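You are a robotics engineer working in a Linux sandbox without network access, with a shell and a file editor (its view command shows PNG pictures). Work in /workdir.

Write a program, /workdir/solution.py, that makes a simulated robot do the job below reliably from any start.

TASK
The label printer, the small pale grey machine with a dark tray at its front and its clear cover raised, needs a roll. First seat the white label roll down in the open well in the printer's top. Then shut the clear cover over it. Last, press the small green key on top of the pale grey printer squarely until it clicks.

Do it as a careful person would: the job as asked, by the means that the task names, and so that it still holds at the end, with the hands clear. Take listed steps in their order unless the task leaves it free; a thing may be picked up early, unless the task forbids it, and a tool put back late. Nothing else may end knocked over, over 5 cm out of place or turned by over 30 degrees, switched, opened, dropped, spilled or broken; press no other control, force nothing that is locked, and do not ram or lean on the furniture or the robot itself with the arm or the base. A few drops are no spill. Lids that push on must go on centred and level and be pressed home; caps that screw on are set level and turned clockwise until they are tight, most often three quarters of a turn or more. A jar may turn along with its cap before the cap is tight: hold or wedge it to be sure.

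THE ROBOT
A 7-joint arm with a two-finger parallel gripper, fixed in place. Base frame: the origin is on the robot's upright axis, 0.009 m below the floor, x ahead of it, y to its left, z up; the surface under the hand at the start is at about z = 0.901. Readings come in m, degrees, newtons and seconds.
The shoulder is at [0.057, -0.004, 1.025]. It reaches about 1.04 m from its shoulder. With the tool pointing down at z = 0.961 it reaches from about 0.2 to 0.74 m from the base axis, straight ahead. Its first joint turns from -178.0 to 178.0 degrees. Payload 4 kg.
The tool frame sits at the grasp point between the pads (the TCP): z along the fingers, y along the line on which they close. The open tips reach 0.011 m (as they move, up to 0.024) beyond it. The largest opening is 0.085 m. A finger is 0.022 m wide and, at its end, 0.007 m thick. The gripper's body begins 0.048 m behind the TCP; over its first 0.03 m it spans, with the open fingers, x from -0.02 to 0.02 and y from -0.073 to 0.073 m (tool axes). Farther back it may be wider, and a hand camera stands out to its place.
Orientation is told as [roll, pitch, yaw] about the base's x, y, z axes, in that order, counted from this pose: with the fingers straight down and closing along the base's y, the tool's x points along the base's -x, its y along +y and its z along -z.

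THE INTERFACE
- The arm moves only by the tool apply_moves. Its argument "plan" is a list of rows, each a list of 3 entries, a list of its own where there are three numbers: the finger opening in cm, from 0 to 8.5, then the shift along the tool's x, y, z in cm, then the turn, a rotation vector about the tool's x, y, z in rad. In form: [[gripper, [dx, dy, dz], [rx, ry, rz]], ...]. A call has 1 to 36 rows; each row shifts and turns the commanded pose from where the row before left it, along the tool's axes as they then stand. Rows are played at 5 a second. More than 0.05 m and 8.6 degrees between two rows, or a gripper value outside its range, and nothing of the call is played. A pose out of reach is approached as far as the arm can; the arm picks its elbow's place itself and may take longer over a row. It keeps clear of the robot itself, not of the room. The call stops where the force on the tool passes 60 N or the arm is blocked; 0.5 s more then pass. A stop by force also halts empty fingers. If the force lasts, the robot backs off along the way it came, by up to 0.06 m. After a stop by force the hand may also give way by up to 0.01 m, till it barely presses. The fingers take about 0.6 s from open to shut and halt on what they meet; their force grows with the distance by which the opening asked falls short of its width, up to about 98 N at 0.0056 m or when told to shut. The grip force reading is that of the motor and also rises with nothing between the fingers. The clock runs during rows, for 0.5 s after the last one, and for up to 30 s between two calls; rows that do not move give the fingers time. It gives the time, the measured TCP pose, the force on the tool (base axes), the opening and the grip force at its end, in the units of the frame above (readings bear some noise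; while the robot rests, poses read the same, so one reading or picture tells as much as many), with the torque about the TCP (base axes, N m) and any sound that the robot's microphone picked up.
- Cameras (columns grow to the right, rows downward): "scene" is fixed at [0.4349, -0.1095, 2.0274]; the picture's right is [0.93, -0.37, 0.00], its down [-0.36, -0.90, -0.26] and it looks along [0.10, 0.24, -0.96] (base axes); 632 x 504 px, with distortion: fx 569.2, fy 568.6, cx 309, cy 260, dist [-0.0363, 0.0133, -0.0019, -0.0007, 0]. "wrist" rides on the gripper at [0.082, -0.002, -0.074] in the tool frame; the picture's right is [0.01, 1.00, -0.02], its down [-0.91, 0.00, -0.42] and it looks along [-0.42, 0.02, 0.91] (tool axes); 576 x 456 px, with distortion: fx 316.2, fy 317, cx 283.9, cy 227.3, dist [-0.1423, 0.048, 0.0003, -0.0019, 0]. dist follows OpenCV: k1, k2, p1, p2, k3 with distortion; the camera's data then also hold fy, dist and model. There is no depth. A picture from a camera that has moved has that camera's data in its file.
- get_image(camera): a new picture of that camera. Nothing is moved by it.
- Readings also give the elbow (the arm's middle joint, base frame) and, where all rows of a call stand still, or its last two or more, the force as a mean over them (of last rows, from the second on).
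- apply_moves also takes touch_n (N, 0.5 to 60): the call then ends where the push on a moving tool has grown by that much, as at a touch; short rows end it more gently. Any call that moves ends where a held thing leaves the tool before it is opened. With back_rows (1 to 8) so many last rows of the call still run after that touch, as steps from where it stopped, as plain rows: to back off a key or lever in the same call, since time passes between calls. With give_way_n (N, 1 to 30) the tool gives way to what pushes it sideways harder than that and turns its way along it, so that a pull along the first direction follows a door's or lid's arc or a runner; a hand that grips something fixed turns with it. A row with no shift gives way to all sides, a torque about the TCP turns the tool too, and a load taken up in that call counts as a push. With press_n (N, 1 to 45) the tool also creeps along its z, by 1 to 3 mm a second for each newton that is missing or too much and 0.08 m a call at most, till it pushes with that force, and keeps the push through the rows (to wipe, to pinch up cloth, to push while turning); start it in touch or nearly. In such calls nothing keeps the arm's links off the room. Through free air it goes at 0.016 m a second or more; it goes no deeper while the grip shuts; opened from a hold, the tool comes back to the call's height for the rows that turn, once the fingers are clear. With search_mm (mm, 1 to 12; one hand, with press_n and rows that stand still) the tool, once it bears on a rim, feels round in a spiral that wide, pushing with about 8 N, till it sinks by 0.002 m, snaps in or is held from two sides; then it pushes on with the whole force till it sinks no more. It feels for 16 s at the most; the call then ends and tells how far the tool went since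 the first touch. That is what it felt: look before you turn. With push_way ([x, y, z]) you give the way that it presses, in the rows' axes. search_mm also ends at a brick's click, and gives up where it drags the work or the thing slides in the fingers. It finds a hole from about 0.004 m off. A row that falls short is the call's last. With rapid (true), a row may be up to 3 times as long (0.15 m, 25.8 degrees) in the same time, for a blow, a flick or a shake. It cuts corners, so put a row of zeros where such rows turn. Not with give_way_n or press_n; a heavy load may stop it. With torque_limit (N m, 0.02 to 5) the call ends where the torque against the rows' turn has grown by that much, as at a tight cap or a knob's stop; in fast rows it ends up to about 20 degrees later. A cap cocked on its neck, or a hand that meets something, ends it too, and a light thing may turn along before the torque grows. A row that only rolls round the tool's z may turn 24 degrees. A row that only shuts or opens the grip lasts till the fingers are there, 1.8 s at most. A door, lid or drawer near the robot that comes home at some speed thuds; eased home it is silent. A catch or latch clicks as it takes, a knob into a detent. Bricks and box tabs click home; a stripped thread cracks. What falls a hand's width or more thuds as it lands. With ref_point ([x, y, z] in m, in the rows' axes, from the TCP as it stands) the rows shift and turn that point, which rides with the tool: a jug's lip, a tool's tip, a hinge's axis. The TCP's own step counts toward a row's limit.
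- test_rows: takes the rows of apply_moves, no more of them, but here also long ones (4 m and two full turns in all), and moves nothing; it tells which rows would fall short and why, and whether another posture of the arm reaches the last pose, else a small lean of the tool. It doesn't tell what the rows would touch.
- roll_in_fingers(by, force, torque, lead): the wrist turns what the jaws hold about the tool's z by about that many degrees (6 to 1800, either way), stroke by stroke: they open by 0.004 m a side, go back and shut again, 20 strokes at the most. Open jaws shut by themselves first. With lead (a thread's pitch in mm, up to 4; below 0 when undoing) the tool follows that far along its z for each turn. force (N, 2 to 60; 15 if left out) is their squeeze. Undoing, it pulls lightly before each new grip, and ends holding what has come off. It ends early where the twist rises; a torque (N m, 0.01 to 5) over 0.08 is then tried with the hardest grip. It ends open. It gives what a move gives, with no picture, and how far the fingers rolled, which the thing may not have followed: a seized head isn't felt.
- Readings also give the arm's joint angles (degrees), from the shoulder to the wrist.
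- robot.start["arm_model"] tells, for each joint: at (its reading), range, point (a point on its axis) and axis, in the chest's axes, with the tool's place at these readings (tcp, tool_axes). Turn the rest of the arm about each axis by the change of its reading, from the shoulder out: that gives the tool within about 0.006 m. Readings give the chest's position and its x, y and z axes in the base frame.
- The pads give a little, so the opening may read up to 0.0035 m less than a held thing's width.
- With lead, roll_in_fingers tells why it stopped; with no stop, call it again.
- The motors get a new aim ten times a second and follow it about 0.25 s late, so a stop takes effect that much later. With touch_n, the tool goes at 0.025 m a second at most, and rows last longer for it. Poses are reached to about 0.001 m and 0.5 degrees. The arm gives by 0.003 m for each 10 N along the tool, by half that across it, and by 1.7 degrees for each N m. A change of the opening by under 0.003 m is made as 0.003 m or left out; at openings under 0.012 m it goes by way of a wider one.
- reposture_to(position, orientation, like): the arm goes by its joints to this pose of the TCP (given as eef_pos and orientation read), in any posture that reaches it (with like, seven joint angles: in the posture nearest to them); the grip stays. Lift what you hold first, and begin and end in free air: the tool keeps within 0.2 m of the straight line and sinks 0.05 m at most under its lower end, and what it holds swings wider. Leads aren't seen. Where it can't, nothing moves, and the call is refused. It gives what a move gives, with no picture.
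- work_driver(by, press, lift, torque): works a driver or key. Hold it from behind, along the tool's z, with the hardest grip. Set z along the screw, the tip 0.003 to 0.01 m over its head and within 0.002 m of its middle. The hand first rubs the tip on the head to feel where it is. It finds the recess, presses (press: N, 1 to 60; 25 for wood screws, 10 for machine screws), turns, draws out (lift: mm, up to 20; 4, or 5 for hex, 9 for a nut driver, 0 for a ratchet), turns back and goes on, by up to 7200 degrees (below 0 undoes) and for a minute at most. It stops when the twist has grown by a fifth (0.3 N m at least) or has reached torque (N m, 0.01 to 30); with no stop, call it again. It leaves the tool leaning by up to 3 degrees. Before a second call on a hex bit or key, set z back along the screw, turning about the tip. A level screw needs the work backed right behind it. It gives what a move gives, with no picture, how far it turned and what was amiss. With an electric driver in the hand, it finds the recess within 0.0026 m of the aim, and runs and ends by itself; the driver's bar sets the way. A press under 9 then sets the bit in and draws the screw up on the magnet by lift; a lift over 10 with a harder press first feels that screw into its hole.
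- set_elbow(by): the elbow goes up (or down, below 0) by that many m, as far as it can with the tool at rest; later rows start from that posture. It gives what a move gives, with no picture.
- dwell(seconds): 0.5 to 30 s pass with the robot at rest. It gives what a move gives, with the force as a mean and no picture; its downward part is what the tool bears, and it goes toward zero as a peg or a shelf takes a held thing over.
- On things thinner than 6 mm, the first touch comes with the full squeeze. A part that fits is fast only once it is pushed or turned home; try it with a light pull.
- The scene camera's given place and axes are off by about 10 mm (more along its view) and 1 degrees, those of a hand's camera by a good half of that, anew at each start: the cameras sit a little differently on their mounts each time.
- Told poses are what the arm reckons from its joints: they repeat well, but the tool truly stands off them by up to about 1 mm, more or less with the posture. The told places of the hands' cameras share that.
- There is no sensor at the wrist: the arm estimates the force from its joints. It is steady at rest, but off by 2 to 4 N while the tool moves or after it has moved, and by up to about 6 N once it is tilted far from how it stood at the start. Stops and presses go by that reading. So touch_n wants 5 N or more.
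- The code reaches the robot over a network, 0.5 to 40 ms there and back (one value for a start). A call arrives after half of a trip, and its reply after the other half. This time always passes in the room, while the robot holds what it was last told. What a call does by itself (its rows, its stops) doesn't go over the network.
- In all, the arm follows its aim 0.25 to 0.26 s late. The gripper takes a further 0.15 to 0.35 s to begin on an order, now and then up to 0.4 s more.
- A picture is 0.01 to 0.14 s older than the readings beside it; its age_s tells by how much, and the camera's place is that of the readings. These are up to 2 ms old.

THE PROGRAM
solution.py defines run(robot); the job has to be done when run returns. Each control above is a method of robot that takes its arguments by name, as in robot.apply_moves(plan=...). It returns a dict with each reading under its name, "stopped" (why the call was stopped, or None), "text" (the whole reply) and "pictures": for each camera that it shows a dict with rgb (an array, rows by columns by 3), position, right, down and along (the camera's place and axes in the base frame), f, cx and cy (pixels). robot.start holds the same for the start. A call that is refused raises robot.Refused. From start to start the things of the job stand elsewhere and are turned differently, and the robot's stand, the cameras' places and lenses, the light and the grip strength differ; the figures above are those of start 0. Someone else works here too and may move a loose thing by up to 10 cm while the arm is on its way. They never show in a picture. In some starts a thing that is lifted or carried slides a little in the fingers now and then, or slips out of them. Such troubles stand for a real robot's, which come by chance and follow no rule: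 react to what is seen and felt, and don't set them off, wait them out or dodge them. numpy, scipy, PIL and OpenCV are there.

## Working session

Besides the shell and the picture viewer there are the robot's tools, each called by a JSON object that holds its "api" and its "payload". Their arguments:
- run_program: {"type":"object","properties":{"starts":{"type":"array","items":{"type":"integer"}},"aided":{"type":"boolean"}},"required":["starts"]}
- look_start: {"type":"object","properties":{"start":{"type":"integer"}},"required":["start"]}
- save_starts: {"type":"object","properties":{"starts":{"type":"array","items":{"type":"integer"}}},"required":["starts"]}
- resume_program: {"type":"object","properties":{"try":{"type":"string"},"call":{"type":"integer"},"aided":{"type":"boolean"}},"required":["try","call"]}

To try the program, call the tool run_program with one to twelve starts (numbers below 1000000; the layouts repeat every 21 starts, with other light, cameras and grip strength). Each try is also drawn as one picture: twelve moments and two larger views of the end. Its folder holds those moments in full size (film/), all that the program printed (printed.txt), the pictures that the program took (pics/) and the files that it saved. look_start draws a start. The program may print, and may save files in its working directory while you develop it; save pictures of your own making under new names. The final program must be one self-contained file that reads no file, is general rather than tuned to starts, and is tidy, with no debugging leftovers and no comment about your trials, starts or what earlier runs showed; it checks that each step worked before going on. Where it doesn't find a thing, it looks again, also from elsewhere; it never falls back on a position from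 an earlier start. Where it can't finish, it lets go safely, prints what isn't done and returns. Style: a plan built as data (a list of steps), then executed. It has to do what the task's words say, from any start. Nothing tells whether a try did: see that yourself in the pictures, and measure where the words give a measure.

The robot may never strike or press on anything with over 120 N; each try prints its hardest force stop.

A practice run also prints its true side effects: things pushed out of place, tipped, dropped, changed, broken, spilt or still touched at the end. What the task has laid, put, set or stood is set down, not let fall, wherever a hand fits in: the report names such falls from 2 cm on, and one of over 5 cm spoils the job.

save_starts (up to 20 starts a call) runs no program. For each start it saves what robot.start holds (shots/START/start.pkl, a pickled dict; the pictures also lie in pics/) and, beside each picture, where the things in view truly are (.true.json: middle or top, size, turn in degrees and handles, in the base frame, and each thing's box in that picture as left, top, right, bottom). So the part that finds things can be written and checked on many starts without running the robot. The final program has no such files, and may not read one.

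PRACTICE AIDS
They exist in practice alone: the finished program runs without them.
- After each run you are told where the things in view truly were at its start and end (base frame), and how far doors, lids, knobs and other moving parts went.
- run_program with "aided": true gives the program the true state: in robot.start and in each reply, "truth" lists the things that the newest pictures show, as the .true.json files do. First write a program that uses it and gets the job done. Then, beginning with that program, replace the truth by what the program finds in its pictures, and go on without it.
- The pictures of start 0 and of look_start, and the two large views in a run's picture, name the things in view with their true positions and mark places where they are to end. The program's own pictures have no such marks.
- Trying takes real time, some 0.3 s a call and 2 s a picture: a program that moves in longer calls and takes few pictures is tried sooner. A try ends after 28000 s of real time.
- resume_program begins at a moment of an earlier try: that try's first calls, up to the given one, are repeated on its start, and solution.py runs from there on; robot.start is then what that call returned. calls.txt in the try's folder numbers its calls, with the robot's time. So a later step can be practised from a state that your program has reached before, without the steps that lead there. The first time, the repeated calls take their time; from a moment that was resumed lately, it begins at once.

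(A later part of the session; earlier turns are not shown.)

{"api": "run_program", "payload": {"starts": [5009,5010,5011,5012,5013,5014,5015,5016,5017,5018,5007,5008]}}

```text
start 5009: the program ran to its end; ended at 96 s after 65 calls; force stops 0; side effects: none; picture: runs/018_start5009/film.png
truly, at the start (base frame, m): label roll middle [0.271, 0.066, 0.917], turned 2.0 degrees; label roll well top [0.75, 0.027, 0.932], turned -90.0 degrees; label roll cover middle [0.804, 0.027, 1.038], turned to 90.3 degrees (shut 0.0, open 100.0); print key middle [0.681, -0.009, 0.996], slid to -0.0 (shut 0.0, open 0.003); guest shampoo bottle middle [0.439, -0.034, 0.933], turned -86.0 degrees; guest shower gel bottle middle [0.398, 0.012, 0.933], turned -64.0 degrees; guest shampoo bottle middle [0.491, -0.032, 0.933], turned -95.0 degrees; guest shower gel bottle middle [0.493, 0.018, 0.933], turned -89.0 degrees; guest tray middle [0.491, -0.199, 0.9], turned -90.0 degrees; wrapped lavender soap middle [0.437, 0.109, 0.897], turned -103.0 degrees; wrapped lavender soap middle [0.505, 0.086, 0.897], turned -89.0 degrees; dental kit box middle [0.565, 0.018, 0.899], turned -92.0 degrees; door key card middle [0.442, 0.2, 0.889], turned -93.0 degrees; door key card middle [0.504, 0.205, 0.889], turned -86.0 degrees
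truly, at the end (base frame, m): label roll middle [0.752, 0.026, 0.961], turned -88.0 degrees; label roll well top [0.75, 0.028, 0.932], turned -90.0 degrees; label roll cover middle [0.751, 0.028, 1.004], turned to -0.0 degrees (shut 0.0, open 100.0); print key middle [0.682, -0.009, 0.996], slid to -0.0 (shut 0.0, open 0.003); guest shower gel bottle middle [0.493, 0.018, 0.933], turned -89.0 degrees; guest shampoo bottle middle [0.491, -0.032, 0.933], turned -95.0 degrees; dental kit box middle [0.565, 0.018, 0.899], turned -92.0 degrees; label printer middle [0.7, 0.028, 0.941], turned -90.0 degrees; wrapped lavender soap middle [0.505, 0.086, 0.897], turned -89.0 degrees; guest shampoo bottle middle [0.439, -0.034, 0.933], turned -86.0 degrees; wrapped lavender soap middle [0.437, 0.109, 0.897], turned -103.0 degrees; card write key middle [0.712, 0.189, 0.929], slid to -0.0 (shut 0.0, open 0.003); door key card middle [0.575, 0.2, 0.889], turned -94.0 degrees; door key card middle [0.504, 0.205, 0.889], turned -86.0 degrees; door key card middle [0.442, 0.2, 0.889], turned -93.0 degrees; flat number dial middle [0.795, 0.191, 0.934], turned to 60.0 degrees (shut 0.0, open 180.0)
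truly, parts that move: label roll cover turns from 0 (shut) to 100 (open) degrees: 90.3 at the start, -0 to 90.3 on the way, -0 at the end; print key slides from 0 (shut) to 3 (open) mm: -0 at the start, -0 to 3.1 on the way, -0 at the end; card write key slides from 0 (shut) to 3 (open) mm: -0 at the start, -0 to -0 on the way, -0 at the end; flat number dial turns from 0 (shut) to 180 (open) degrees: 60 at the start, 60 to 60 on the way, 60 at the end; uv box lid turns from 0 (shut) to 92 (open) degrees: -0 at the start, -0 to -0 on the way, -0 at the end
Done: the roll is seated, the cover is shut and the key has clicked.

start 5010: the program ran to its end; ended at 91 s after 66 calls; force stops 0; side effects: none; picture: runs/018_start5010/film.png
truly, at the start (base frame, m): label roll middle [0.388, -0.095, 0.813], turned 138.0 degrees; label roll well top [0.749, -0.122, 0.827], turned -95.0 degrees; label roll cover middle [0.8, -0.127, 0.92], turned to 96.4 degrees (shut 0.0, open 100.0); print key middle [0.685, -0.149, 0.884], slid to -0.0 (shut 0.0, open 0.003); wrapped lavender soap middle [0.437, -0.02, 0.795], turned -135.0 degrees; door key card middle [0.487, 0.054, 0.789], turned -97.0 degrees; rechargeable cell middle [0.547, 0.203, 0.812], turned -95.0 degrees; guest shower gel bottle middle [0.456, -0.143, 0.825], turned -98.0 degrees; door key card middle [0.547, 0.041, 0.789], turned -91.0 degrees; guest shower gel bottle middle [0.519, -0.112, 0.825], turned -94.0 degrees
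truly, at the end (base frame, m): label roll middle [0.746, -0.121, 0.853], turned 85.0 degrees; label roll well top [0.749, -0.122, 0.827], turned -95.0 degrees; label roll cover middle [0.749, -0.122, 0.891], turned to -0.0 degrees (shut 0.0, open 100.0); print key middle [0.685, -0.149, 0.884], slid to -0.0 (shut 0.0, open 0.003); guest shower gel bottle middle [0.519, -0.112, 0.825], turned -94.0 degrees; guest shampoo bottle middle [0.525, -0.155, 0.825], turned -93.0 degrees; dental kit box middle [0.584, -0.117, 0.797], turned 83.0 degrees; label printer middle [0.704, -0.118, 0.835], turned -95.0 degrees; wrapped lavender soap middle [0.535, -0.053, 0.795], turned 86.0 degrees; guest shower gel bottle middle [0.456, -0.143, 0.825], turned -98.0 degrees; card write key middle [0.726, 0.024, 0.824], slid to -0.0 (shut 0.0, open 0.003); guest shampoo bottle middle [0.416, -0.178, 0.825], turned -135.0 degrees; door key card middle [0.547, 0.041, 0.789], turned -91.0 degrees; door key card middle [0.604, 0.049, 0.789], turned -101.0 degrees; wrapped lavender soap middle [0.437, -0.02, 0.795], turned -135.0 degrees; door key card middle [0.487, 0.054, 0.789], turned -97.0 degrees
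truly, parts that move: label roll cover turns from 0 (shut) to 100 (open) degrees: 96.4 at the start, -0 to 96.5 on the way, -0 at the end; print key slides from 0 (shut) to 3 (open) mm: -0 at the start, -0 to 2.8 on the way, -0 at the end; card write key slides from 0 (shut) to 3 (open) mm: -0 at the start, -0 to -0 on the way, -0 at the end; flat number dial turns from 0 (shut) to 180 (open) degrees: 60 at the start, 60 to 60 on the way, 60 at the end; uv box lid turns from 0 (shut) to 92 (open) degrees: -0 at the start, -0 to -0 on the way, -0 at the end
Done: the roll is seated, the cover is shut and the key has clicked.

start 5011: the program ran to its end; ended at 105 s after 79 calls; force stops 0; side effects: none; picture: runs/018_start5011/film.png
truly, at the start (base frame, m): label roll middle [0.356, -0.056, 0.852], turned -77.0 degrees; label roll well top [0.747, -0.069, 0.866], turned -95.0 degrees; label roll cover middle [0.797, -0.073, 0.965], turned to 90.5 degrees (shut 0.0, open 100.0); print key middle [0.68, -0.097, 0.926], slid to -0.0 (shut 0.0, open 0.003); guest shampoo bottle middle [0.454, -0.103, 0.868], turned -91.0 degrees; guest shower gel bottle middle [0.458, -0.054, 0.868], turned -96.0 degrees; guest shampoo bottle middle [0.502, -0.105, 0.868], turned -99.0 degrees; guest shower gel bottle middle [0.507, -0.059, 0.868], turned -94.0 degrees; wrapped lavender soap middle [0.437, 0.008, 0.833], turned -121.0 degrees; wrapped lavender soap middle [0.523, 0.003, 0.848], turned -94.0 degrees; guest tray middle [0.49, -0.261, 0.837], turned -95.0 degrees; dental kit box middle [0.574, -0.064, 0.835], turned -97.0 degrees; door key card middle [0.473, 0.113, 0.826], turned -97.0 degrees
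truly, at the end (base frame, m): label roll middle [0.744, -0.066, 0.893], turned -94.0 degrees; label roll cover middle [0.748, -0.068, 0.933], turned to -0.0 degrees (shut 0.0, open 100.0); print key middle [0.681, -0.097, 0.926], slid to -0.0 (shut 0.0, open 0.003); guest shower gel bottle middle [0.507, -0.059, 0.868], turned -94.0 degrees; guest shampoo bottle middle [0.502, -0.105, 0.868], turned -99.0 degrees; dental kit box middle [0.574, -0.064, 0.835], turned -97.0 degrees; wrapped lavender soap middle [0.523, 0.003, 0.848], turned -94.0 degrees; label printer middle [0.701, -0.065, 0.874], turned -94.0 degrees; guest shower gel bottle middle [0.458, -0.054, 0.868], turned -96.0 degrees; guest shampoo bottle middle [0.454, -0.103, 0.868], turned -91.0 degrees; card write key middle [0.723, 0.084, 0.863], slid to -0.0 (shut 0.0, open 0.003); door key card middle [0.606, 0.09, 0.826], turned -93.0 degrees; wrapped lavender soap middle [0.437, 0.008, 0.833], turned -121.0 degrees; door key card middle [0.529, 0.107, 0.826], turned -92.0 degrees; door key card middle [0.473, 0.113, 0.826], turned -97.0 degrees; label printer plug middle [0.9, -0.101, 0.99], turned -95.0 degrees
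truly, parts that move: label roll cover turns from 0 (shut) to 100 (open) degrees: 90.5 at the start, -0 to 90.6 on the way, -0 at the end; print key slides from 0 (shut) to 3 (open) mm: -0 at the start, -0 to 2.9 on the way, -0 at the end; card write key slides from 0 (shut) to 3 (open) mm: -0 at the start, -0 to -0 on the way, -0 at the end; flat number dial turns from 0 (shut) to 180 (open) degrees: 60 at the start, 60 to 60 on the way, 60 at the end; uv box lid turns from 0 (shut) to 92 (open) degrees: -0 at the start, -0 to -0 on the way, -0 at the end
Could not pick up the roll: the roll has slipped out of the fingers
Done: the roll is seated, the cover is shut and the key has clicked.

start 5012: the program ran to its end; ended at 143 s after 96 calls; force stops 0; side effects: none; picture: runs/018_start5012/film.png
truly, at the start (base frame, m): label roll middle [0.437, 0.023, 0.849], turned -153.0 degrees; label roll well top [0.802, -0.026, 0.863], turned -94.0 degrees; label roll cover middle [0.851, -0.029, 0.96], turned to 91.2 degrees (shut 0.0, open 100.0); print key middle [0.737, -0.055, 0.922], slid to -0.0 (shut 0.0, open 0.003); guest shampoo bottle middle [0.513, -0.065, 0.86], turned -90.0 degrees; guest tray middle [0.552, -0.219, 0.833], turned -94.0 degrees; guest shampoo bottle middle [0.561, -0.066, 0.86], turned -98.0 degrees; guest shower gel bottle middle [0.517, -0.016, 0.86], turned -95.0 degrees; guest shower gel bottle middle [0.565, -0.021, 0.86], turned -93.0 degrees; remote's power button middle [0.511, -0.43, 0.841], slid to -0.0 (shut 0.0, open 0.001); air conditioner remote middle [0.519, -0.427, 0.832], turned -74.0 degrees; flat one key fob middle [0.575, -0.422, 0.827], turned to 0.0 degrees (shut -100.0, open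 100.0); wrapped lavender soap middle [0.522, 0.046, 0.831], turned -94.0 degrees
truly, at the end (base frame, m): label roll middle [0.803, -0.026, 0.89], turned -94.0 degrees; label roll well top [0.802, -0.026, 0.863], turned -94.0 degrees; label roll cover middle [0.802, -0.026, 0.929], turned to -0.0 degrees (shut 0.0, open 100.0); print key middle [0.737, -0.055, 0.922], slid to -0.0 (shut 0.0, open 0.003); guest shower gel bottle middle [0.565, -0.021, 0.86], turned -93.0 degrees; guest shampoo bottle middle [0.561, -0.066, 0.86], turned -98.0 degrees; dental kit box middle [0.631, -0.024, 0.832], turned -96.0 degrees; label printer middle [0.755, -0.023, 0.871], turned -94.0 degrees; guest shower gel bottle middle [0.517, -0.016, 0.86], turned -95.0 degrees; wrapped lavender soap middle [0.58, 0.041, 0.831], turned -92.0 degrees; guest shampoo bottle middle [0.513, -0.065, 0.86], turned -90.0 degrees; wrapped lavender soap middle [0.522, 0.046, 0.831], turned -94.0 degrees; card write key middle [0.775, 0.124, 0.86], slid to -0.0 (shut 0.0, open 0.003); door key card middle [0.643, 0.131, 0.824], turned -92.0 degrees; door key card middle [0.583, 0.153, 0.824], turned -94.0 degrees; door key card middle [0.528, 0.149, 0.824], turned -96.0 degrees
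truly, parts that move: label roll cover turns from 0 (shut) to 100 (open) degrees: 91.2 at the start, -0 to 91.2 on the way, -0 at the end; print key slides from 0 (shut) to 3 (open) mm: -0 at the start, -0 to 2.9 on the way, -0 at the end; remote's power button slides from 0 (shut) to 1 (open) mm: -0 at the start, -0 to -0 on the way, -0 at the end; flat one key fob turns from -100 (shut) to 100 (open) degrees: 0 at the start, 0 to 0 on the way, 0 at the end; card write key slides from 0 (shut) to 3 (open) mm: -0 at the start, -0 to -0 on the way, -0 at the end; flat number dial turns from 0 (shut) to 180 (open) degrees: 60 at the start, 60 to 60 on the way, 60 at the end; uv box lid turns from 0 (shut) to 92 (open) degrees: -0 at the start, -0 to -0 on the way, -0 at the end
Could not pick up the roll: the roll has slipped out of the fingers
Could not free the roll's ends: the roll has slipped out of the fingers
Done: the roll is seated, the cover is shut and the key has clicked.

start 5013: the program ran to its end; ended at 125 s after 81 calls; force stops 0; side effects: none; picture: runs/018_start5013/film.png
truly, at the start (base frame, m): label roll middle [0.336, -0.015, 0.851], turned 154.0 degrees; label roll well top [0.75, -0.027, 0.866], turned -89.0 degrees; label roll cover middle [0.798, -0.026, 0.964], turned to 88.7 degrees (shut 0.0, open 100.0); print key middle [0.687, -0.062, 0.925], slid to -0.0 (shut 0.0, open 0.003); guest shower gel bottle middle [0.404, -0.048, 0.862], turned -58.0 degrees; wrapped lavender soap middle [0.428, 0.018, 0.848], turned -130.0 degrees; guest shampoo bottle middle [0.462, -0.093, 0.862], turned -84.0 degrees; guest shower gel bottle middle [0.51, -0.043, 0.862], turned -87.0 degrees; guest shampoo bottle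 middle [0.522, -0.095, 0.862], turned -83.0 degrees; wrapped lavender soap middle [0.521, 0.034, 0.833], turned -67.0 degrees; door key card middle [0.458, 0.125, 0.826], turned -91.0 degrees; door key card middle [0.515, 0.117, 0.826], turned -84.0 degrees; dental kit box middle [0.578, -0.041, 0.835], turned -91.0 degrees; door key card middle [0.575, 0.114, 0.826], turned -86.0 degrees
truly, at the end (base frame, m): label roll middle [0.746, -0.029, 0.892], turned 91.0 degrees; label roll well top [0.75, -0.028, 0.866], turned -89.0 degrees; label roll cover middle [0.75, -0.028, 0.932], turned to -0.0 degrees (shut 0.0, open 100.0); print key middle [0.687, -0.063, 0.925], slid to -0.0 (shut 0.0, open 0.003); guest shower gel bottle middle [0.51, -0.043, 0.862], turned -87.0 degrees; guest shampoo bottle middle [0.522, -0.095, 0.862], turned -83.0 degrees; dental kit box middle [0.578, -0.041, 0.835], turned -91.0 degrees; label printer middle [0.703, -0.028, 0.873], turned -89.0 degrees; wrapped lavender soap middle [0.521, 0.034, 0.833], turned -67.0 degrees; guest shampoo bottle middle [0.462, -0.093, 0.862], turned -84.0 degrees; wrapped lavender soap middle [0.428, 0.018, 0.848], turned -130.0 degrees; door key card middle [0.575, 0.114, 0.826], turned -86.0 degrees; card write key middle [0.709, 0.122, 0.862], slid to -0.0 (shut 0.0, open 0.003); guest shower gel bottle middle [0.404, -0.048, 0.862], turned -58.0 degrees; door key card middle [0.515, 0.117, 0.826], turned -84.0 degrees; door key card middle [0.458, 0.125, 0.826], turned -91.0 degrees
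truly, parts that move: label roll cover turns from 0 (shut) to 100 (open) degrees: 88.7 at the start, -0 to 88.8 on the way, -0 at the end; print key slides from 0 (shut) to 3 (open) mm: -0 at the start, -0 to 2.9 on the way, -0 at the end; card write key slides from 0 (shut) to 3 (open) mm: -0 at the start, -0 to -0 on the way, -0 at the end; flat number dial turns from 0 (shut) to 180 (open) degrees: 60 at the start, 60 to 60 on the way, 60 at the end; uv box lid turns from 0 (shut) to 92 (open) degrees: -0 at the start, -0 to -0 on the way, -0 at the end
Done: the roll is seated, the cover is shut and the key has clicked.

start 5014: the program ran to its end; ended at 99 s after 66 calls; force stops 0; side effects: none; picture: runs/018_start5014/film.png
truly, at the start (base frame, m): label roll middle [0.377, -0.002, 0.853], turned 2.0 degrees; label roll cover middle [0.841, -0.004, 0.963], turned to 92.4 degrees (shut 0.0, open 100.0); print key middle [0.728, -0.039, 0.926], slid to -0.0 (shut 0.0, open 0.003); guest shampoo bottle middle [0.506, -0.068, 0.865], turned -85.0 degrees; guest shower gel bottle middle [0.47, -0.021, 0.865], turned -80.0 degrees
truly, at the end (base frame, m): label roll middle [0.787, -0.003, 0.893], turned 91.0 degrees; label roll well top [0.79, -0.005, 0.867], turned -89.0 degrees; label roll cover middle [0.791, -0.005, 0.933], turned to -0.0 degrees (shut 0.0, open 100.0); print key middle [0.728, -0.039, 0.926], slid to -0.0 (shut 0.0, open 0.003); guest shower gel bottle middle [0.554, -0.02, 0.865], turned -88.0 degrees; guest shampoo bottle middle [0.554, -0.065, 0.865], turned -93.0 degrees; dental kit box middle [0.621, -0.018, 0.837], turned -91.0 degrees; label printer middle [0.744, -0.006, 0.874], turned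 -89.0 degrees; guest shampoo bottle middle [0.506, -0.068, 0.865], turned -85.0 degrees; wrapped lavender soap middle [0.562, 0.064, 0.834], turned -74.0 degrees; guest shower gel bottle middle [0.47, -0.021, 0.865], turned -80.0 degrees; card write key middle [0.751, 0.142, 0.864], slid to -0.0 (shut 0.0, open 0.003); wrapped lavender soap middle [0.485, 0.042, 0.834], turned -62.0 degrees; door key card middle [0.634, 0.149, 0.827], turned -85.0 degrees; door key card middle [0.56, 0.133, 0.827], turned -84.0 degrees; door key card middle [0.503, 0.146, 0.827], turned -91.0 degrees
truly, parts that move: label roll cover turns from 0 (shut) to 100 (open) degrees: 92.4 at the start, -0 to 92.4 on the way, -0 at the end; print key slides from 0 (shut) to 3 (open) mm: -0 at the start, -0 to 2.9 on the way, -0 at the end; card write key slides from 0 (shut) to 3 (open) mm: -0 at the start, -0 to -0 on the way, -0 at the end; flat number dial turns from 0 (shut) to 180 (open) degrees: 60 at the start, 60 to 60 on the way, 60 at the end; uv box lid turns from 0 (shut) to 92 (open) degrees: -0 at the start, -0 to -0 on the way, -0 at the end
Done: the roll is seated, the cover is shut and the key has clicked.

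start 5015: the program ran to its end; ended at 106 s after 80 calls; force stops 0; side effects: none; picture: runs/018_start5015/film.png
truly, at the start (base frame, m): label roll middle [0.366, 0.014, 0.964], turned -41.0 degrees; label roll well top [0.808, 0.06, 0.98], turned -83.0 degrees; label roll cover middle [0.863, 0.067, 1.09], turned to 89.2 degrees (shut 0.0, open 100.0); print key middle [0.742, 0.014, 1.047], slid to -0.0 (shut 0.0, open 0.003); door key card middle [0.468, 0.198, 0.935], turned -86.0 degrees; wrapped lavender soap middle [0.452, 0.069, 0.96], turned -76.0 degrees; wrapped lavender soap middle [0.517, 0.115, 0.943], turned -63.0 degrees; door key card middle [0.542, 0.208, 0.935], turned -83.0 degrees; rechargeable cell middle [0.501, 0.383, 0.962], turned -83.0 degrees; guest shower gel bottle middle [0.464, -0.016, 0.982], turned -44.0 degrees; guest shower gel bottle middle [0.544, 0.017, 0.982], turned -82.0 degrees; door key card middle [0.602, 0.223, 0.935], turned -82.0 degrees; rechargeable cell middle [0.496, 0.426, 0.962], turned -83.0 degrees; guest shampoo bottle middle [0.522, -0.05, 0.982], turned -84.0 degrees; guest shampoo bottle middle [0.442, -0.075, 0.982], turned -99.0 degrees; rechargeable cell middle [0.491, 0.468, 0.962], turned -83.0 degrees
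truly, at the end (base frame, m): label roll middle [0.805, 0.06, 1.01], turned -83.0 degrees; label roll cover middle [0.809, 0.06, 1.055], turned to -0.0 degrees (shut 0.0, open 100.0); print key middle [0.742, 0.014, 1.047], slid to -0.0 (shut 0.0, open 0.003); guest shower gel bottle middle [0.544, 0.017, 0.982], turned -82.0 degrees; dental kit box middle [0.619, 0.027, 0.945], turned -85.0 degrees; label printer middle [0.756, 0.054, 0.989], turned -83.0 degrees; guest shampoo bottle middle [0.522, -0.05, 0.982], turned -84.0 degrees; guest shower gel bottle middle [0.464, -0.016, 0.982], turned -44.0 degrees; wrapped lavender soap middle [0.517, 0.115, 0.943], turned -63.0 degrees; wrapped lavender soap middle [0.452, 0.069, 0.96], turned -76.0 degrees; card write key middle [0.748, 0.222, 0.977], slid to -0.0 (shut 0.0, open 0.003); guest shampoo bottle middle [0.442, -0.075, 0.982], turned -99.0 degrees; door key card middle [0.602, 0.223, 0.935], turned -82.0 degrees; door key card middle [0.542, 0.208, 0.935], turned -83.0 degrees; door key card middle [0.468, 0.198, 0.935], turned -86.0 degrees; flat number dial middle [0.833, 0.235, 0.982], turned to 60.0 degrees (shut 0.0, open 180.0)
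truly, parts that move: label roll cover turns from 0 (shut) to 100 (open) degrees: 89.2 at the start, -0 to 89.2 on the way, -0 at the end; print key slides from 0 (shut) to 3 (open) mm: -0 at the start, -0 to 3.2 on the way, -0 at the end; card write key slides from 0 (shut) to 3 (open) mm: -0 at the start, -0 to -0 on the way, -0 at the end; flat number dial turns from 0 (shut) to 180 (open) degrees: 60 at the start, 60 to 60 on the way, 60 at the end; uv box lid turns from 0 (shut) to 92 (open) degrees: -0 at the start, -0 to -0 on the way, -0 at the end
Done: the roll is seated, the cover is shut and the key has clicked.

start 5016: the program ran to its end; ended at 96 s after 68 calls; force stops 0; side effects: none; picture: runs/018_start5016/film.png
truly, at the start (base frame, m): label roll middle [0.398, 0.015, 0.91], turned 126.0 degrees; label roll well top [0.796, -0.05, 0.926], turned -96.0 degrees; label roll cover middle [0.854, -0.057, 1.03], turned to 96.5 degrees (shut 0.0, open 100.0); print key middle [0.724, -0.079, 0.99], slid to -0.0 (shut 0.0, open 0.003); guest shampoo bottle middle [0.428, -0.069, 0.924], turned -145.0 degrees; guest shower gel bottle middle [0.487, -0.028, 0.924], turned -97.0 degrees; guest shampoo bottle middle [0.511, -0.093, 0.924], turned -103.0 degrees; guest shower gel bottle middle [0.54, -0.035, 0.924], turned -95.0 degrees; wrapped lavender soap middle [0.49, 0.072, 0.891], turned -55.0 degrees; wrapped lavender soap middle [0.558, 0.031, 0.891], turned -95.0 degrees; guest tray middle [0.517, -0.25, 0.894], turned -96.0 degrees; dental kit box middle [0.612, -0.041, 0.893], turned -98.0 degrees; door key card middle [0.507, 0.151, 0.883], turned -98.0 degrees; door key card middle [0.579, 0.145, 0.883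], turned -93.0 degrees
truly, at the end (base frame, m): label roll middle [0.793, -0.05, 0.954], turned 84.0 degrees; label roll cover middle [0.797, -0.05, 0.998], turned to -0.0 degrees (shut 0.0, open 100.0); print key middle [0.724, -0.079, 0.99], slid to -0.0 (shut 0.0, open 0.003); guest shower gel bottle middle [0.54, -0.035, 0.924], turned -95.0 degrees; dental kit box middle [0.612, -0.041, 0.893], turned -98.0 degrees; label printer middle [0.746, -0.045, 0.934], turned -96.0 degrees; guest shampoo bottle middle [0.511, -0.093, 0.924], turned -103.0 degrees; wrapped lavender soap middle [0.558, 0.031, 0.891], turned -95.0 degrees; guest shampoo bottle middle [0.428, -0.069, 0.924], turned -145.0 degrees; card write key middle [0.774, 0.114, 0.923], slid to -0.0 (shut 0.0, open 0.003); wrapped lavender soap middle [0.49, 0.072, 0.891], turned -55.0 degrees; door key card middle [0.651, 0.128, 0.883], turned -92.0 degrees; door key card middle [0.579, 0.145, 0.883], turned -93.0 degrees; door key card middle [0.507, 0.151, 0.883], turned -98.0 degrees; flat number dial middle [0.857, 0.108, 0.928], turned to 60.0 degrees (shut 0.0, open 180.0); label printer cord middle [0.893, -0.059, 0.921]
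truly, parts that move: label roll cover turns from 0 (shut) to 100 (open) degrees: 96.5 at the start, -0 to 96.6 on the way, -0 at the end; print key slides from 0 (shut) to 3 (open) mm: -0 at the start, -0 to 3.1 on the way, -0 at the end; card write key slides from 0 (shut) to 3 (open) mm: -0 at the start, -0 to -0 on the way, -0 at the end; uv box lid turns from 0 (shut) to 92 (open) degrees: -0 at the start, -0 to -0 on the way, -0 at the end; flat number dial turns from 0 (shut) to 180 (open) degrees: 60 at the start, 60 to 60 on the way, 60 at the end
Done: the roll is seated, the cover is shut and the key has clicked.

start 5017: the program ran to its end; ended at 99 s after 71 calls; force stops 0; side effects: none; picture: runs/018_start5017/film.png
truly, at the start (base frame, m): label roll middle [0.372, 0.01, 0.849], turned 115.0 degrees; label roll well top [0.78, 0.013, 0.864], turned -88.0 degrees; label roll cover middle [0.828, 0.015, 0.961], turned to 88.0 degrees (shut 0.0, open 100.0); print key middle [0.718, -0.023, 0.923], slid to -0.0 (shut 0.0, open 0.003); wrapped lavender soap middle [0.446, 0.082, 0.831], turned -104.0 degrees; guest shower gel bottle middle [0.475, -0.003, 0.863], turned -108.0 degrees; door key card middle [0.49, 0.16, 0.824], turned -90.0 degrees; guest shampoo bottle middle [0.448, -0.061, 0.863], turned -54.0 degrees; guest shower gel bottle middle [0.543, -0.005, 0.863], turned -87.0 degrees; door key card middle [0.552, 0.166, 0.824], turned -86.0 degrees; wrapped lavender soap middle [0.552, 0.057, 0.831], turned -87.0 degrees; rechargeable cell middle [0.532, 0.321, 0.848], turned -88.0 degrees; guest shampoo bottle middle [0.544, -0.051, 0.863], turned -92.0 degrees
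truly, at the end (base frame, m): label roll middle [0.777, 0.014, 0.89], turned 92.0 degrees; label roll cover middle [0.78, 0.013, 0.93], turned to -0.0 degrees (shut 0.0, open 100.0); print key middle [0.718, -0.023, 0.923], slid to -0.0 (shut 0.0, open 0.003); guest shower gel bottle middle [0.543, -0.005, 0.863], turned -87.0 degrees; guest shampoo bottle middle [0.544, -0.051, 0.863], turned -92.0 degrees; dental kit box middle [0.61, -0.002, 0.833], turned -90.0 degrees; label printer middle [0.734, 0.012, 0.871], turned -88.0 degrees; wrapped lavender soap middle [0.552, 0.057, 0.831], turned -87.0 degrees; card write key middle [0.739, 0.16, 0.861], slid to -0.0 (shut 0.0, open 0.003); guest shampoo bottle middle [0.448, -0.061, 0.863], turned -54.0 degrees; door key card middle [0.615, 0.168, 0.824], turned -84.0 degrees; door key card middle [0.552, 0.166, 0.824], turned -86.0 degrees; wrapped lavender soap middle [0.446, 0.082, 0.831], turned -104.0 degrees; door key card middle [0.49, 0.16, 0.824], turned -90.0 degrees; label printer plug middle [0.934, -0.001, 0.986], turned -88.0 degrees; flat number dial middle [0.815, 0.166, 0.865], turned to 60.0 degrees (shut 0.0, open 180.0)
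truly, parts that move: label roll cover turns from 0 (shut) to 100 (open) degrees: 88 at the start, -0 to 88 on the way, -0 at the end; print key slides from 0 (shut) to 3 (open) mm: -0 at the start, -0 to 2.9 on the way, -0 at the end; card write key slides from 0 (shut) to 3 (open) mm: -0 at the start, -0 to -0 on the way, -0 at the end; flat number dial turns from 0 (shut) to 180 (open) degrees: 60 at the start, 60 to 60 on the way, 60 at the end; uv box lid turns from 0 (shut) to 92 (open) degrees: -0 at the start, -0 to -0 on the way, -0 at the end
Done: the roll is seated, the cover is shut and the key has clicked.

start 5018: the program ran to its end; ended at 85 s after 64 calls; force stops 0; side effects: none; picture: runs/018_start5018/film.png
truly, at the start (base frame, m): label roll middle [0.359, 0.008, 0.842], turned 47.0 degrees; label roll well top [0.757, 0.033, 0.856], turned -85.0 degrees; label roll cover middle [0.809, 0.038, 0.951], turned to 95.7 degrees (shut 0.0, open 100.0); print key middle [0.697, -0.005, 0.915], slid to -0.0 (shut 0.0, open 0.003); rechargeable cell middle [0.496, 0.324, 0.841], turned -85.0 degrees; rechargeable cell middle [0.493, 0.361, 0.841], turned -85.0 degrees; door key card middle [0.463, 0.163, 0.817], turned -87.0 degrees; rechargeable cell middle [0.49, 0.399, 0.841], turned -85.0 degrees; wrapped lavender soap middle [0.467, 0.082, 0.841], turned -85.0 degrees
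truly, at the end (base frame, m): label roll middle [0.759, 0.03, 0.882], turned 92.0 degrees; label roll cover middle [0.757, 0.033, 0.922], turned to -0.0 degrees (shut 0.0, open 100.0); print key middle [0.697, -0.005, 0.915], slid to -0.0 (shut 0.0, open 0.003); guest shower gel bottle middle [0.524, 0.003, 0.856], turned -84.0 degrees; dental kit box middle [0.59, 0.009, 0.826], turned -87.0 degrees; wrapped lavender soap middle [0.529, 0.065, 0.841], turned -84.0 degrees; guest shampoo bottle middle [0.517, -0.054, 0.856], turned -95.0 degrees; label printer middle [0.711, 0.029, 0.864], turned -85.0 degrees; guest shower gel bottle middle [0.46, -0.014, 0.856], turned -75.0 degrees; wrapped lavender soap middle [0.467, 0.082, 0.841], turned -85.0 degrees; door key card middle [0.594, 0.16, 0.817], turned -81.0 degrees; card write key middle [0.708, 0.176, 0.853], slid to -0.0 (shut 0.0, open 0.003); guest shampoo bottle middle [0.417, -0.055, 0.856], turned -40.0 degrees; door key card middle [0.532, 0.168, 0.817], turned -87.0 degrees; door key card middle [0.463, 0.163, 0.817], turned -87.0 degrees; label printer plug middle [0.909, 0.028, 0.977], turned -85.0 degrees
truly, parts that move: label roll cover turns from 0 (shut) to 100 (open) degrees: 95.7 at the start, -0 to 95.7 on the way, -0 at the end; print key slides from 0 (shut) to 3 (open) mm: -0 at the start, -0 to 2.8 on the way, -0 at the end; card write key slides from 0 (shut) to 3 (open) mm: -0 at the start, -0 to -0 on the way, -0 at the end; flat number dial turns from 0 (shut) to 180 (open) degrees: 60 at the start, 60 to 60 on the way, 60 at the end; uv box lid turns from 0 (shut) to 92 (open) degrees: -0 at the start, -0 to -0 on the way, -0 at the end
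Done: the roll is seated, the cover is shut and the key has clicked.

start 5007: the program ran to its end; ended at 87 s after 68 calls; force stops 0; side effects: none; picture: runs/018_start5007/film.png
truly, at the start (base frame, m): label roll middle [0.007, -0.334, 0.951], turned -7.0 degrees; label roll well top [0.043, -0.764, 0.967], turned -173.0 degrees; label roll cover middle [0.05, -0.826, 1.073], turned to 100.0 degrees (shut 0.0, open 100.0); print key middle [-0.002, -0.699, 1.032], slid to -0.0 (shut 0.0, open 0.003); guest shampoo bottle middle [-0.071, -0.429, 0.965], turned -162.0 degrees; guest tray middle [-0.221, -0.529, 0.933], turned -173.0 degrees; guest shower gel bottle middle [0.015, -0.406, 0.965], turned -132.0 degrees; guest shampoo bottle middle [-0.05, -0.508, 0.965], turned -177.0 degrees; guest shower gel bottle middle [0.001, -0.503, 0.965], turned -172.0 degrees; air conditioner remote middle [-0.456, -0.535, 0.931], turned -153.0 degrees
truly, at the end (base frame, m): label roll middle [0.042, -0.761, 0.995], turned 7.0 degrees; label roll cover middle [0.043, -0.765, 1.04], turned to -0.0 degrees (shut 0.0, open 100.0); print key middle [-0.002, -0.699, 1.032], slid to -0.0 (shut 0.0, open 0.003); guest shower gel bottle middle [0.001, -0.503, 0.965], turned -172.0 degrees; guest shampoo bottle middle [-0.05, -0.508, 0.965], turned -177.0 degrees; dental kit box middle [0.01, -0.577, 0.933], turned 5.0 degrees; label printer middle [0.037, -0.713, 0.975], turned -173.0 degrees; wrapped lavender soap middle [0.071, -0.507, 0.93], turned -172.0 degrees; guest shower gel bottle middle [0.015, -0.406, 0.965], turned -132.0 degrees; guest shampoo bottle middle [-0.071, -0.429, 0.965], turned -162.0 degrees; wrapped lavender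 soap middle [0.089, -0.439, 0.93], turned -156.0 degrees; card write key middle [0.203, -0.705, 0.963], slid to -0.0 (shut 0.0, open 0.003); door key card middle [0.174, -0.503, 0.922], turned -170.0 degrees; door key card middle [0.204, -0.563, 0.922], turned -171.0 degrees; door key card middle [0.18, -0.428, 0.922], turned -176.0 degrees; flat number dial middle [0.216, -0.789, 0.968], turned to 60.0 degrees (shut 0.0, open 180.0)
truly, parts that move: label roll cover turns from 0 (shut) to 100 (open) degrees: 100 at the start, -0 to 100 on the way, -0 at the end; print key slides from 0 (shut) to 3 (open) mm: -0 at the start, -0 to 3.2 on the way, -0 at the end; card write key slides from 0 (shut) to 3 (open) mm: -0 at the start, -0 to -0 on the way, -0 at the end; flat number dial turns from 0 (shut) to 180 (open) degrees: 60 at the start, 60 to 60 on the way, 60 at the end; uv box lid turns from 0 (shut) to 92 (open) degrees: -0 at the start, -0 to -0 on the way, -0 at the end
Done: the roll is seated, the cover is shut and the key has clicked.

start 5008: the program ran to its end; ended at 91 s after 65 calls; force stops 0; side effects: none; picture: runs/018_start5008/film.png
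truly, at the start (base frame, m): label roll middle [0.405, 0.053, 0.856], turned -57.0 degrees; label roll well top [0.812, 0.05, 0.87], turned -86.0 degrees; label roll cover middle [0.862, 0.053, 0.968], turned to 90.5 degrees (shut 0.0, open 100.0); print key middle [0.751, 0.012, 0.929], slid to -0.0 (shut 0.0, open 0.003); guest shower gel bottle middle [0.497, 0.02, 0.866], turned -74.0 degrees; wrapped lavender soap middle [0.498, 0.096, 0.852], turned -118.0 degrees; guest shampoo bottle middle [0.513, -0.031, 0.866], turned -88.0 degrees; guest shower gel bottle middle [0.557, 0.018, 0.866], turned -86.0 degrees; guest shampoo bottle middle [0.576, -0.032, 0.866], turned -96.0 degrees; door key card middle [0.515, 0.188, 0.83], turned -88.0 degrees; wrapped lavender soap middle [0.581, 0.086, 0.837], turned -85.0 degrees; door key card middle [0.586, 0.179, 0.83], turned -85.0 degrees; dental kit box middle [0.642, 0.028, 0.839], turned -88.0 degrees; door key card middle [0.642, 0.181, 0.83], turned -90.0 degrees
truly, at the end (base frame, m): label roll middle [0.809, 0.049, 0.896], turned -86.0 degrees; label roll well top [0.813, 0.05, 0.87], turned -86.0 degrees; label roll cover middle [0.813, 0.05, 0.937], turned to -0.0 degrees (shut 0.0, open 100.0); print key middle [0.751, 0.012, 0.929], slid to -0.0 (shut 0.0, open 0.003); dental kit box middle [0.642, 0.028, 0.839], turned -88.0 degrees; guest shower gel bottle middle [0.557, 0.018, 0.866], turned -86.0 degrees; guest shampoo bottle middle [0.576, -0.032, 0.866], turned -96.0 degrees; label printer middle [0.766, 0.046, 0.878], turned -86.0 degrees; wrapped lavender soap middle [0.581, 0.086, 0.837], turned -85.0 degrees; guest shampoo bottle middle [0.513, -0.031, 0.866], turned -88.0 degrees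; guest shower gel bottle middle [0.497, 0.02, 0.866], turned -74.0 degrees; wrapped lavender soap middle [0.498, 0.096, 0.852], turned -118.0 degrees; door key card middle [0.642, 0.181, 0.83], turned -90.0 degrees; card write key middle [0.766, 0.196, 0.867], slid to -0.0 (shut 0.0, open 0.003); door key card middle [0.586, 0.179, 0.83], turned -85.0 degrees; door key card middle [0.515, 0.188, 0.83], turned -88.0 degrees
truly, parts that move: label roll cover turns from 0 (shut) to 100 (open) degrees: 90.5 at the start, -0 to 90.5 on the way, -0 at the end; print key slides from 0 (shut) to 3 (open) mm: -0 at the start, -0 to 2.9 on the way, -0 at the end; card write key slides from 0 (shut) to 3 (open) mm: -0 at the start, -0 to -0 on the way, -0 at the end; flat number dial turns from 0 (shut) to 180 (open) degrees: 60 at the start, 60 to 60 on the way, 60 at the end; uv box lid turns from 0 (shut) to 92 (open) degrees: -0 at the start, -0 to -0 on the way, -0 at the end
Done: the roll is seated, the cover is shut and the key has clicked.
```

```bash
cd /workdir && md5sum solution.py dev/final_v2.py && python3 dev/lint.py; wc -l solution.py
```

```text
fa7b4863d4c04081b247aef34bd18456  solution.py
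fa7b4863d4c04081b247aef34bd18456  dev/final_v2.py
3 blanks []
unused def run
undefined set()
1147 solution.py
```

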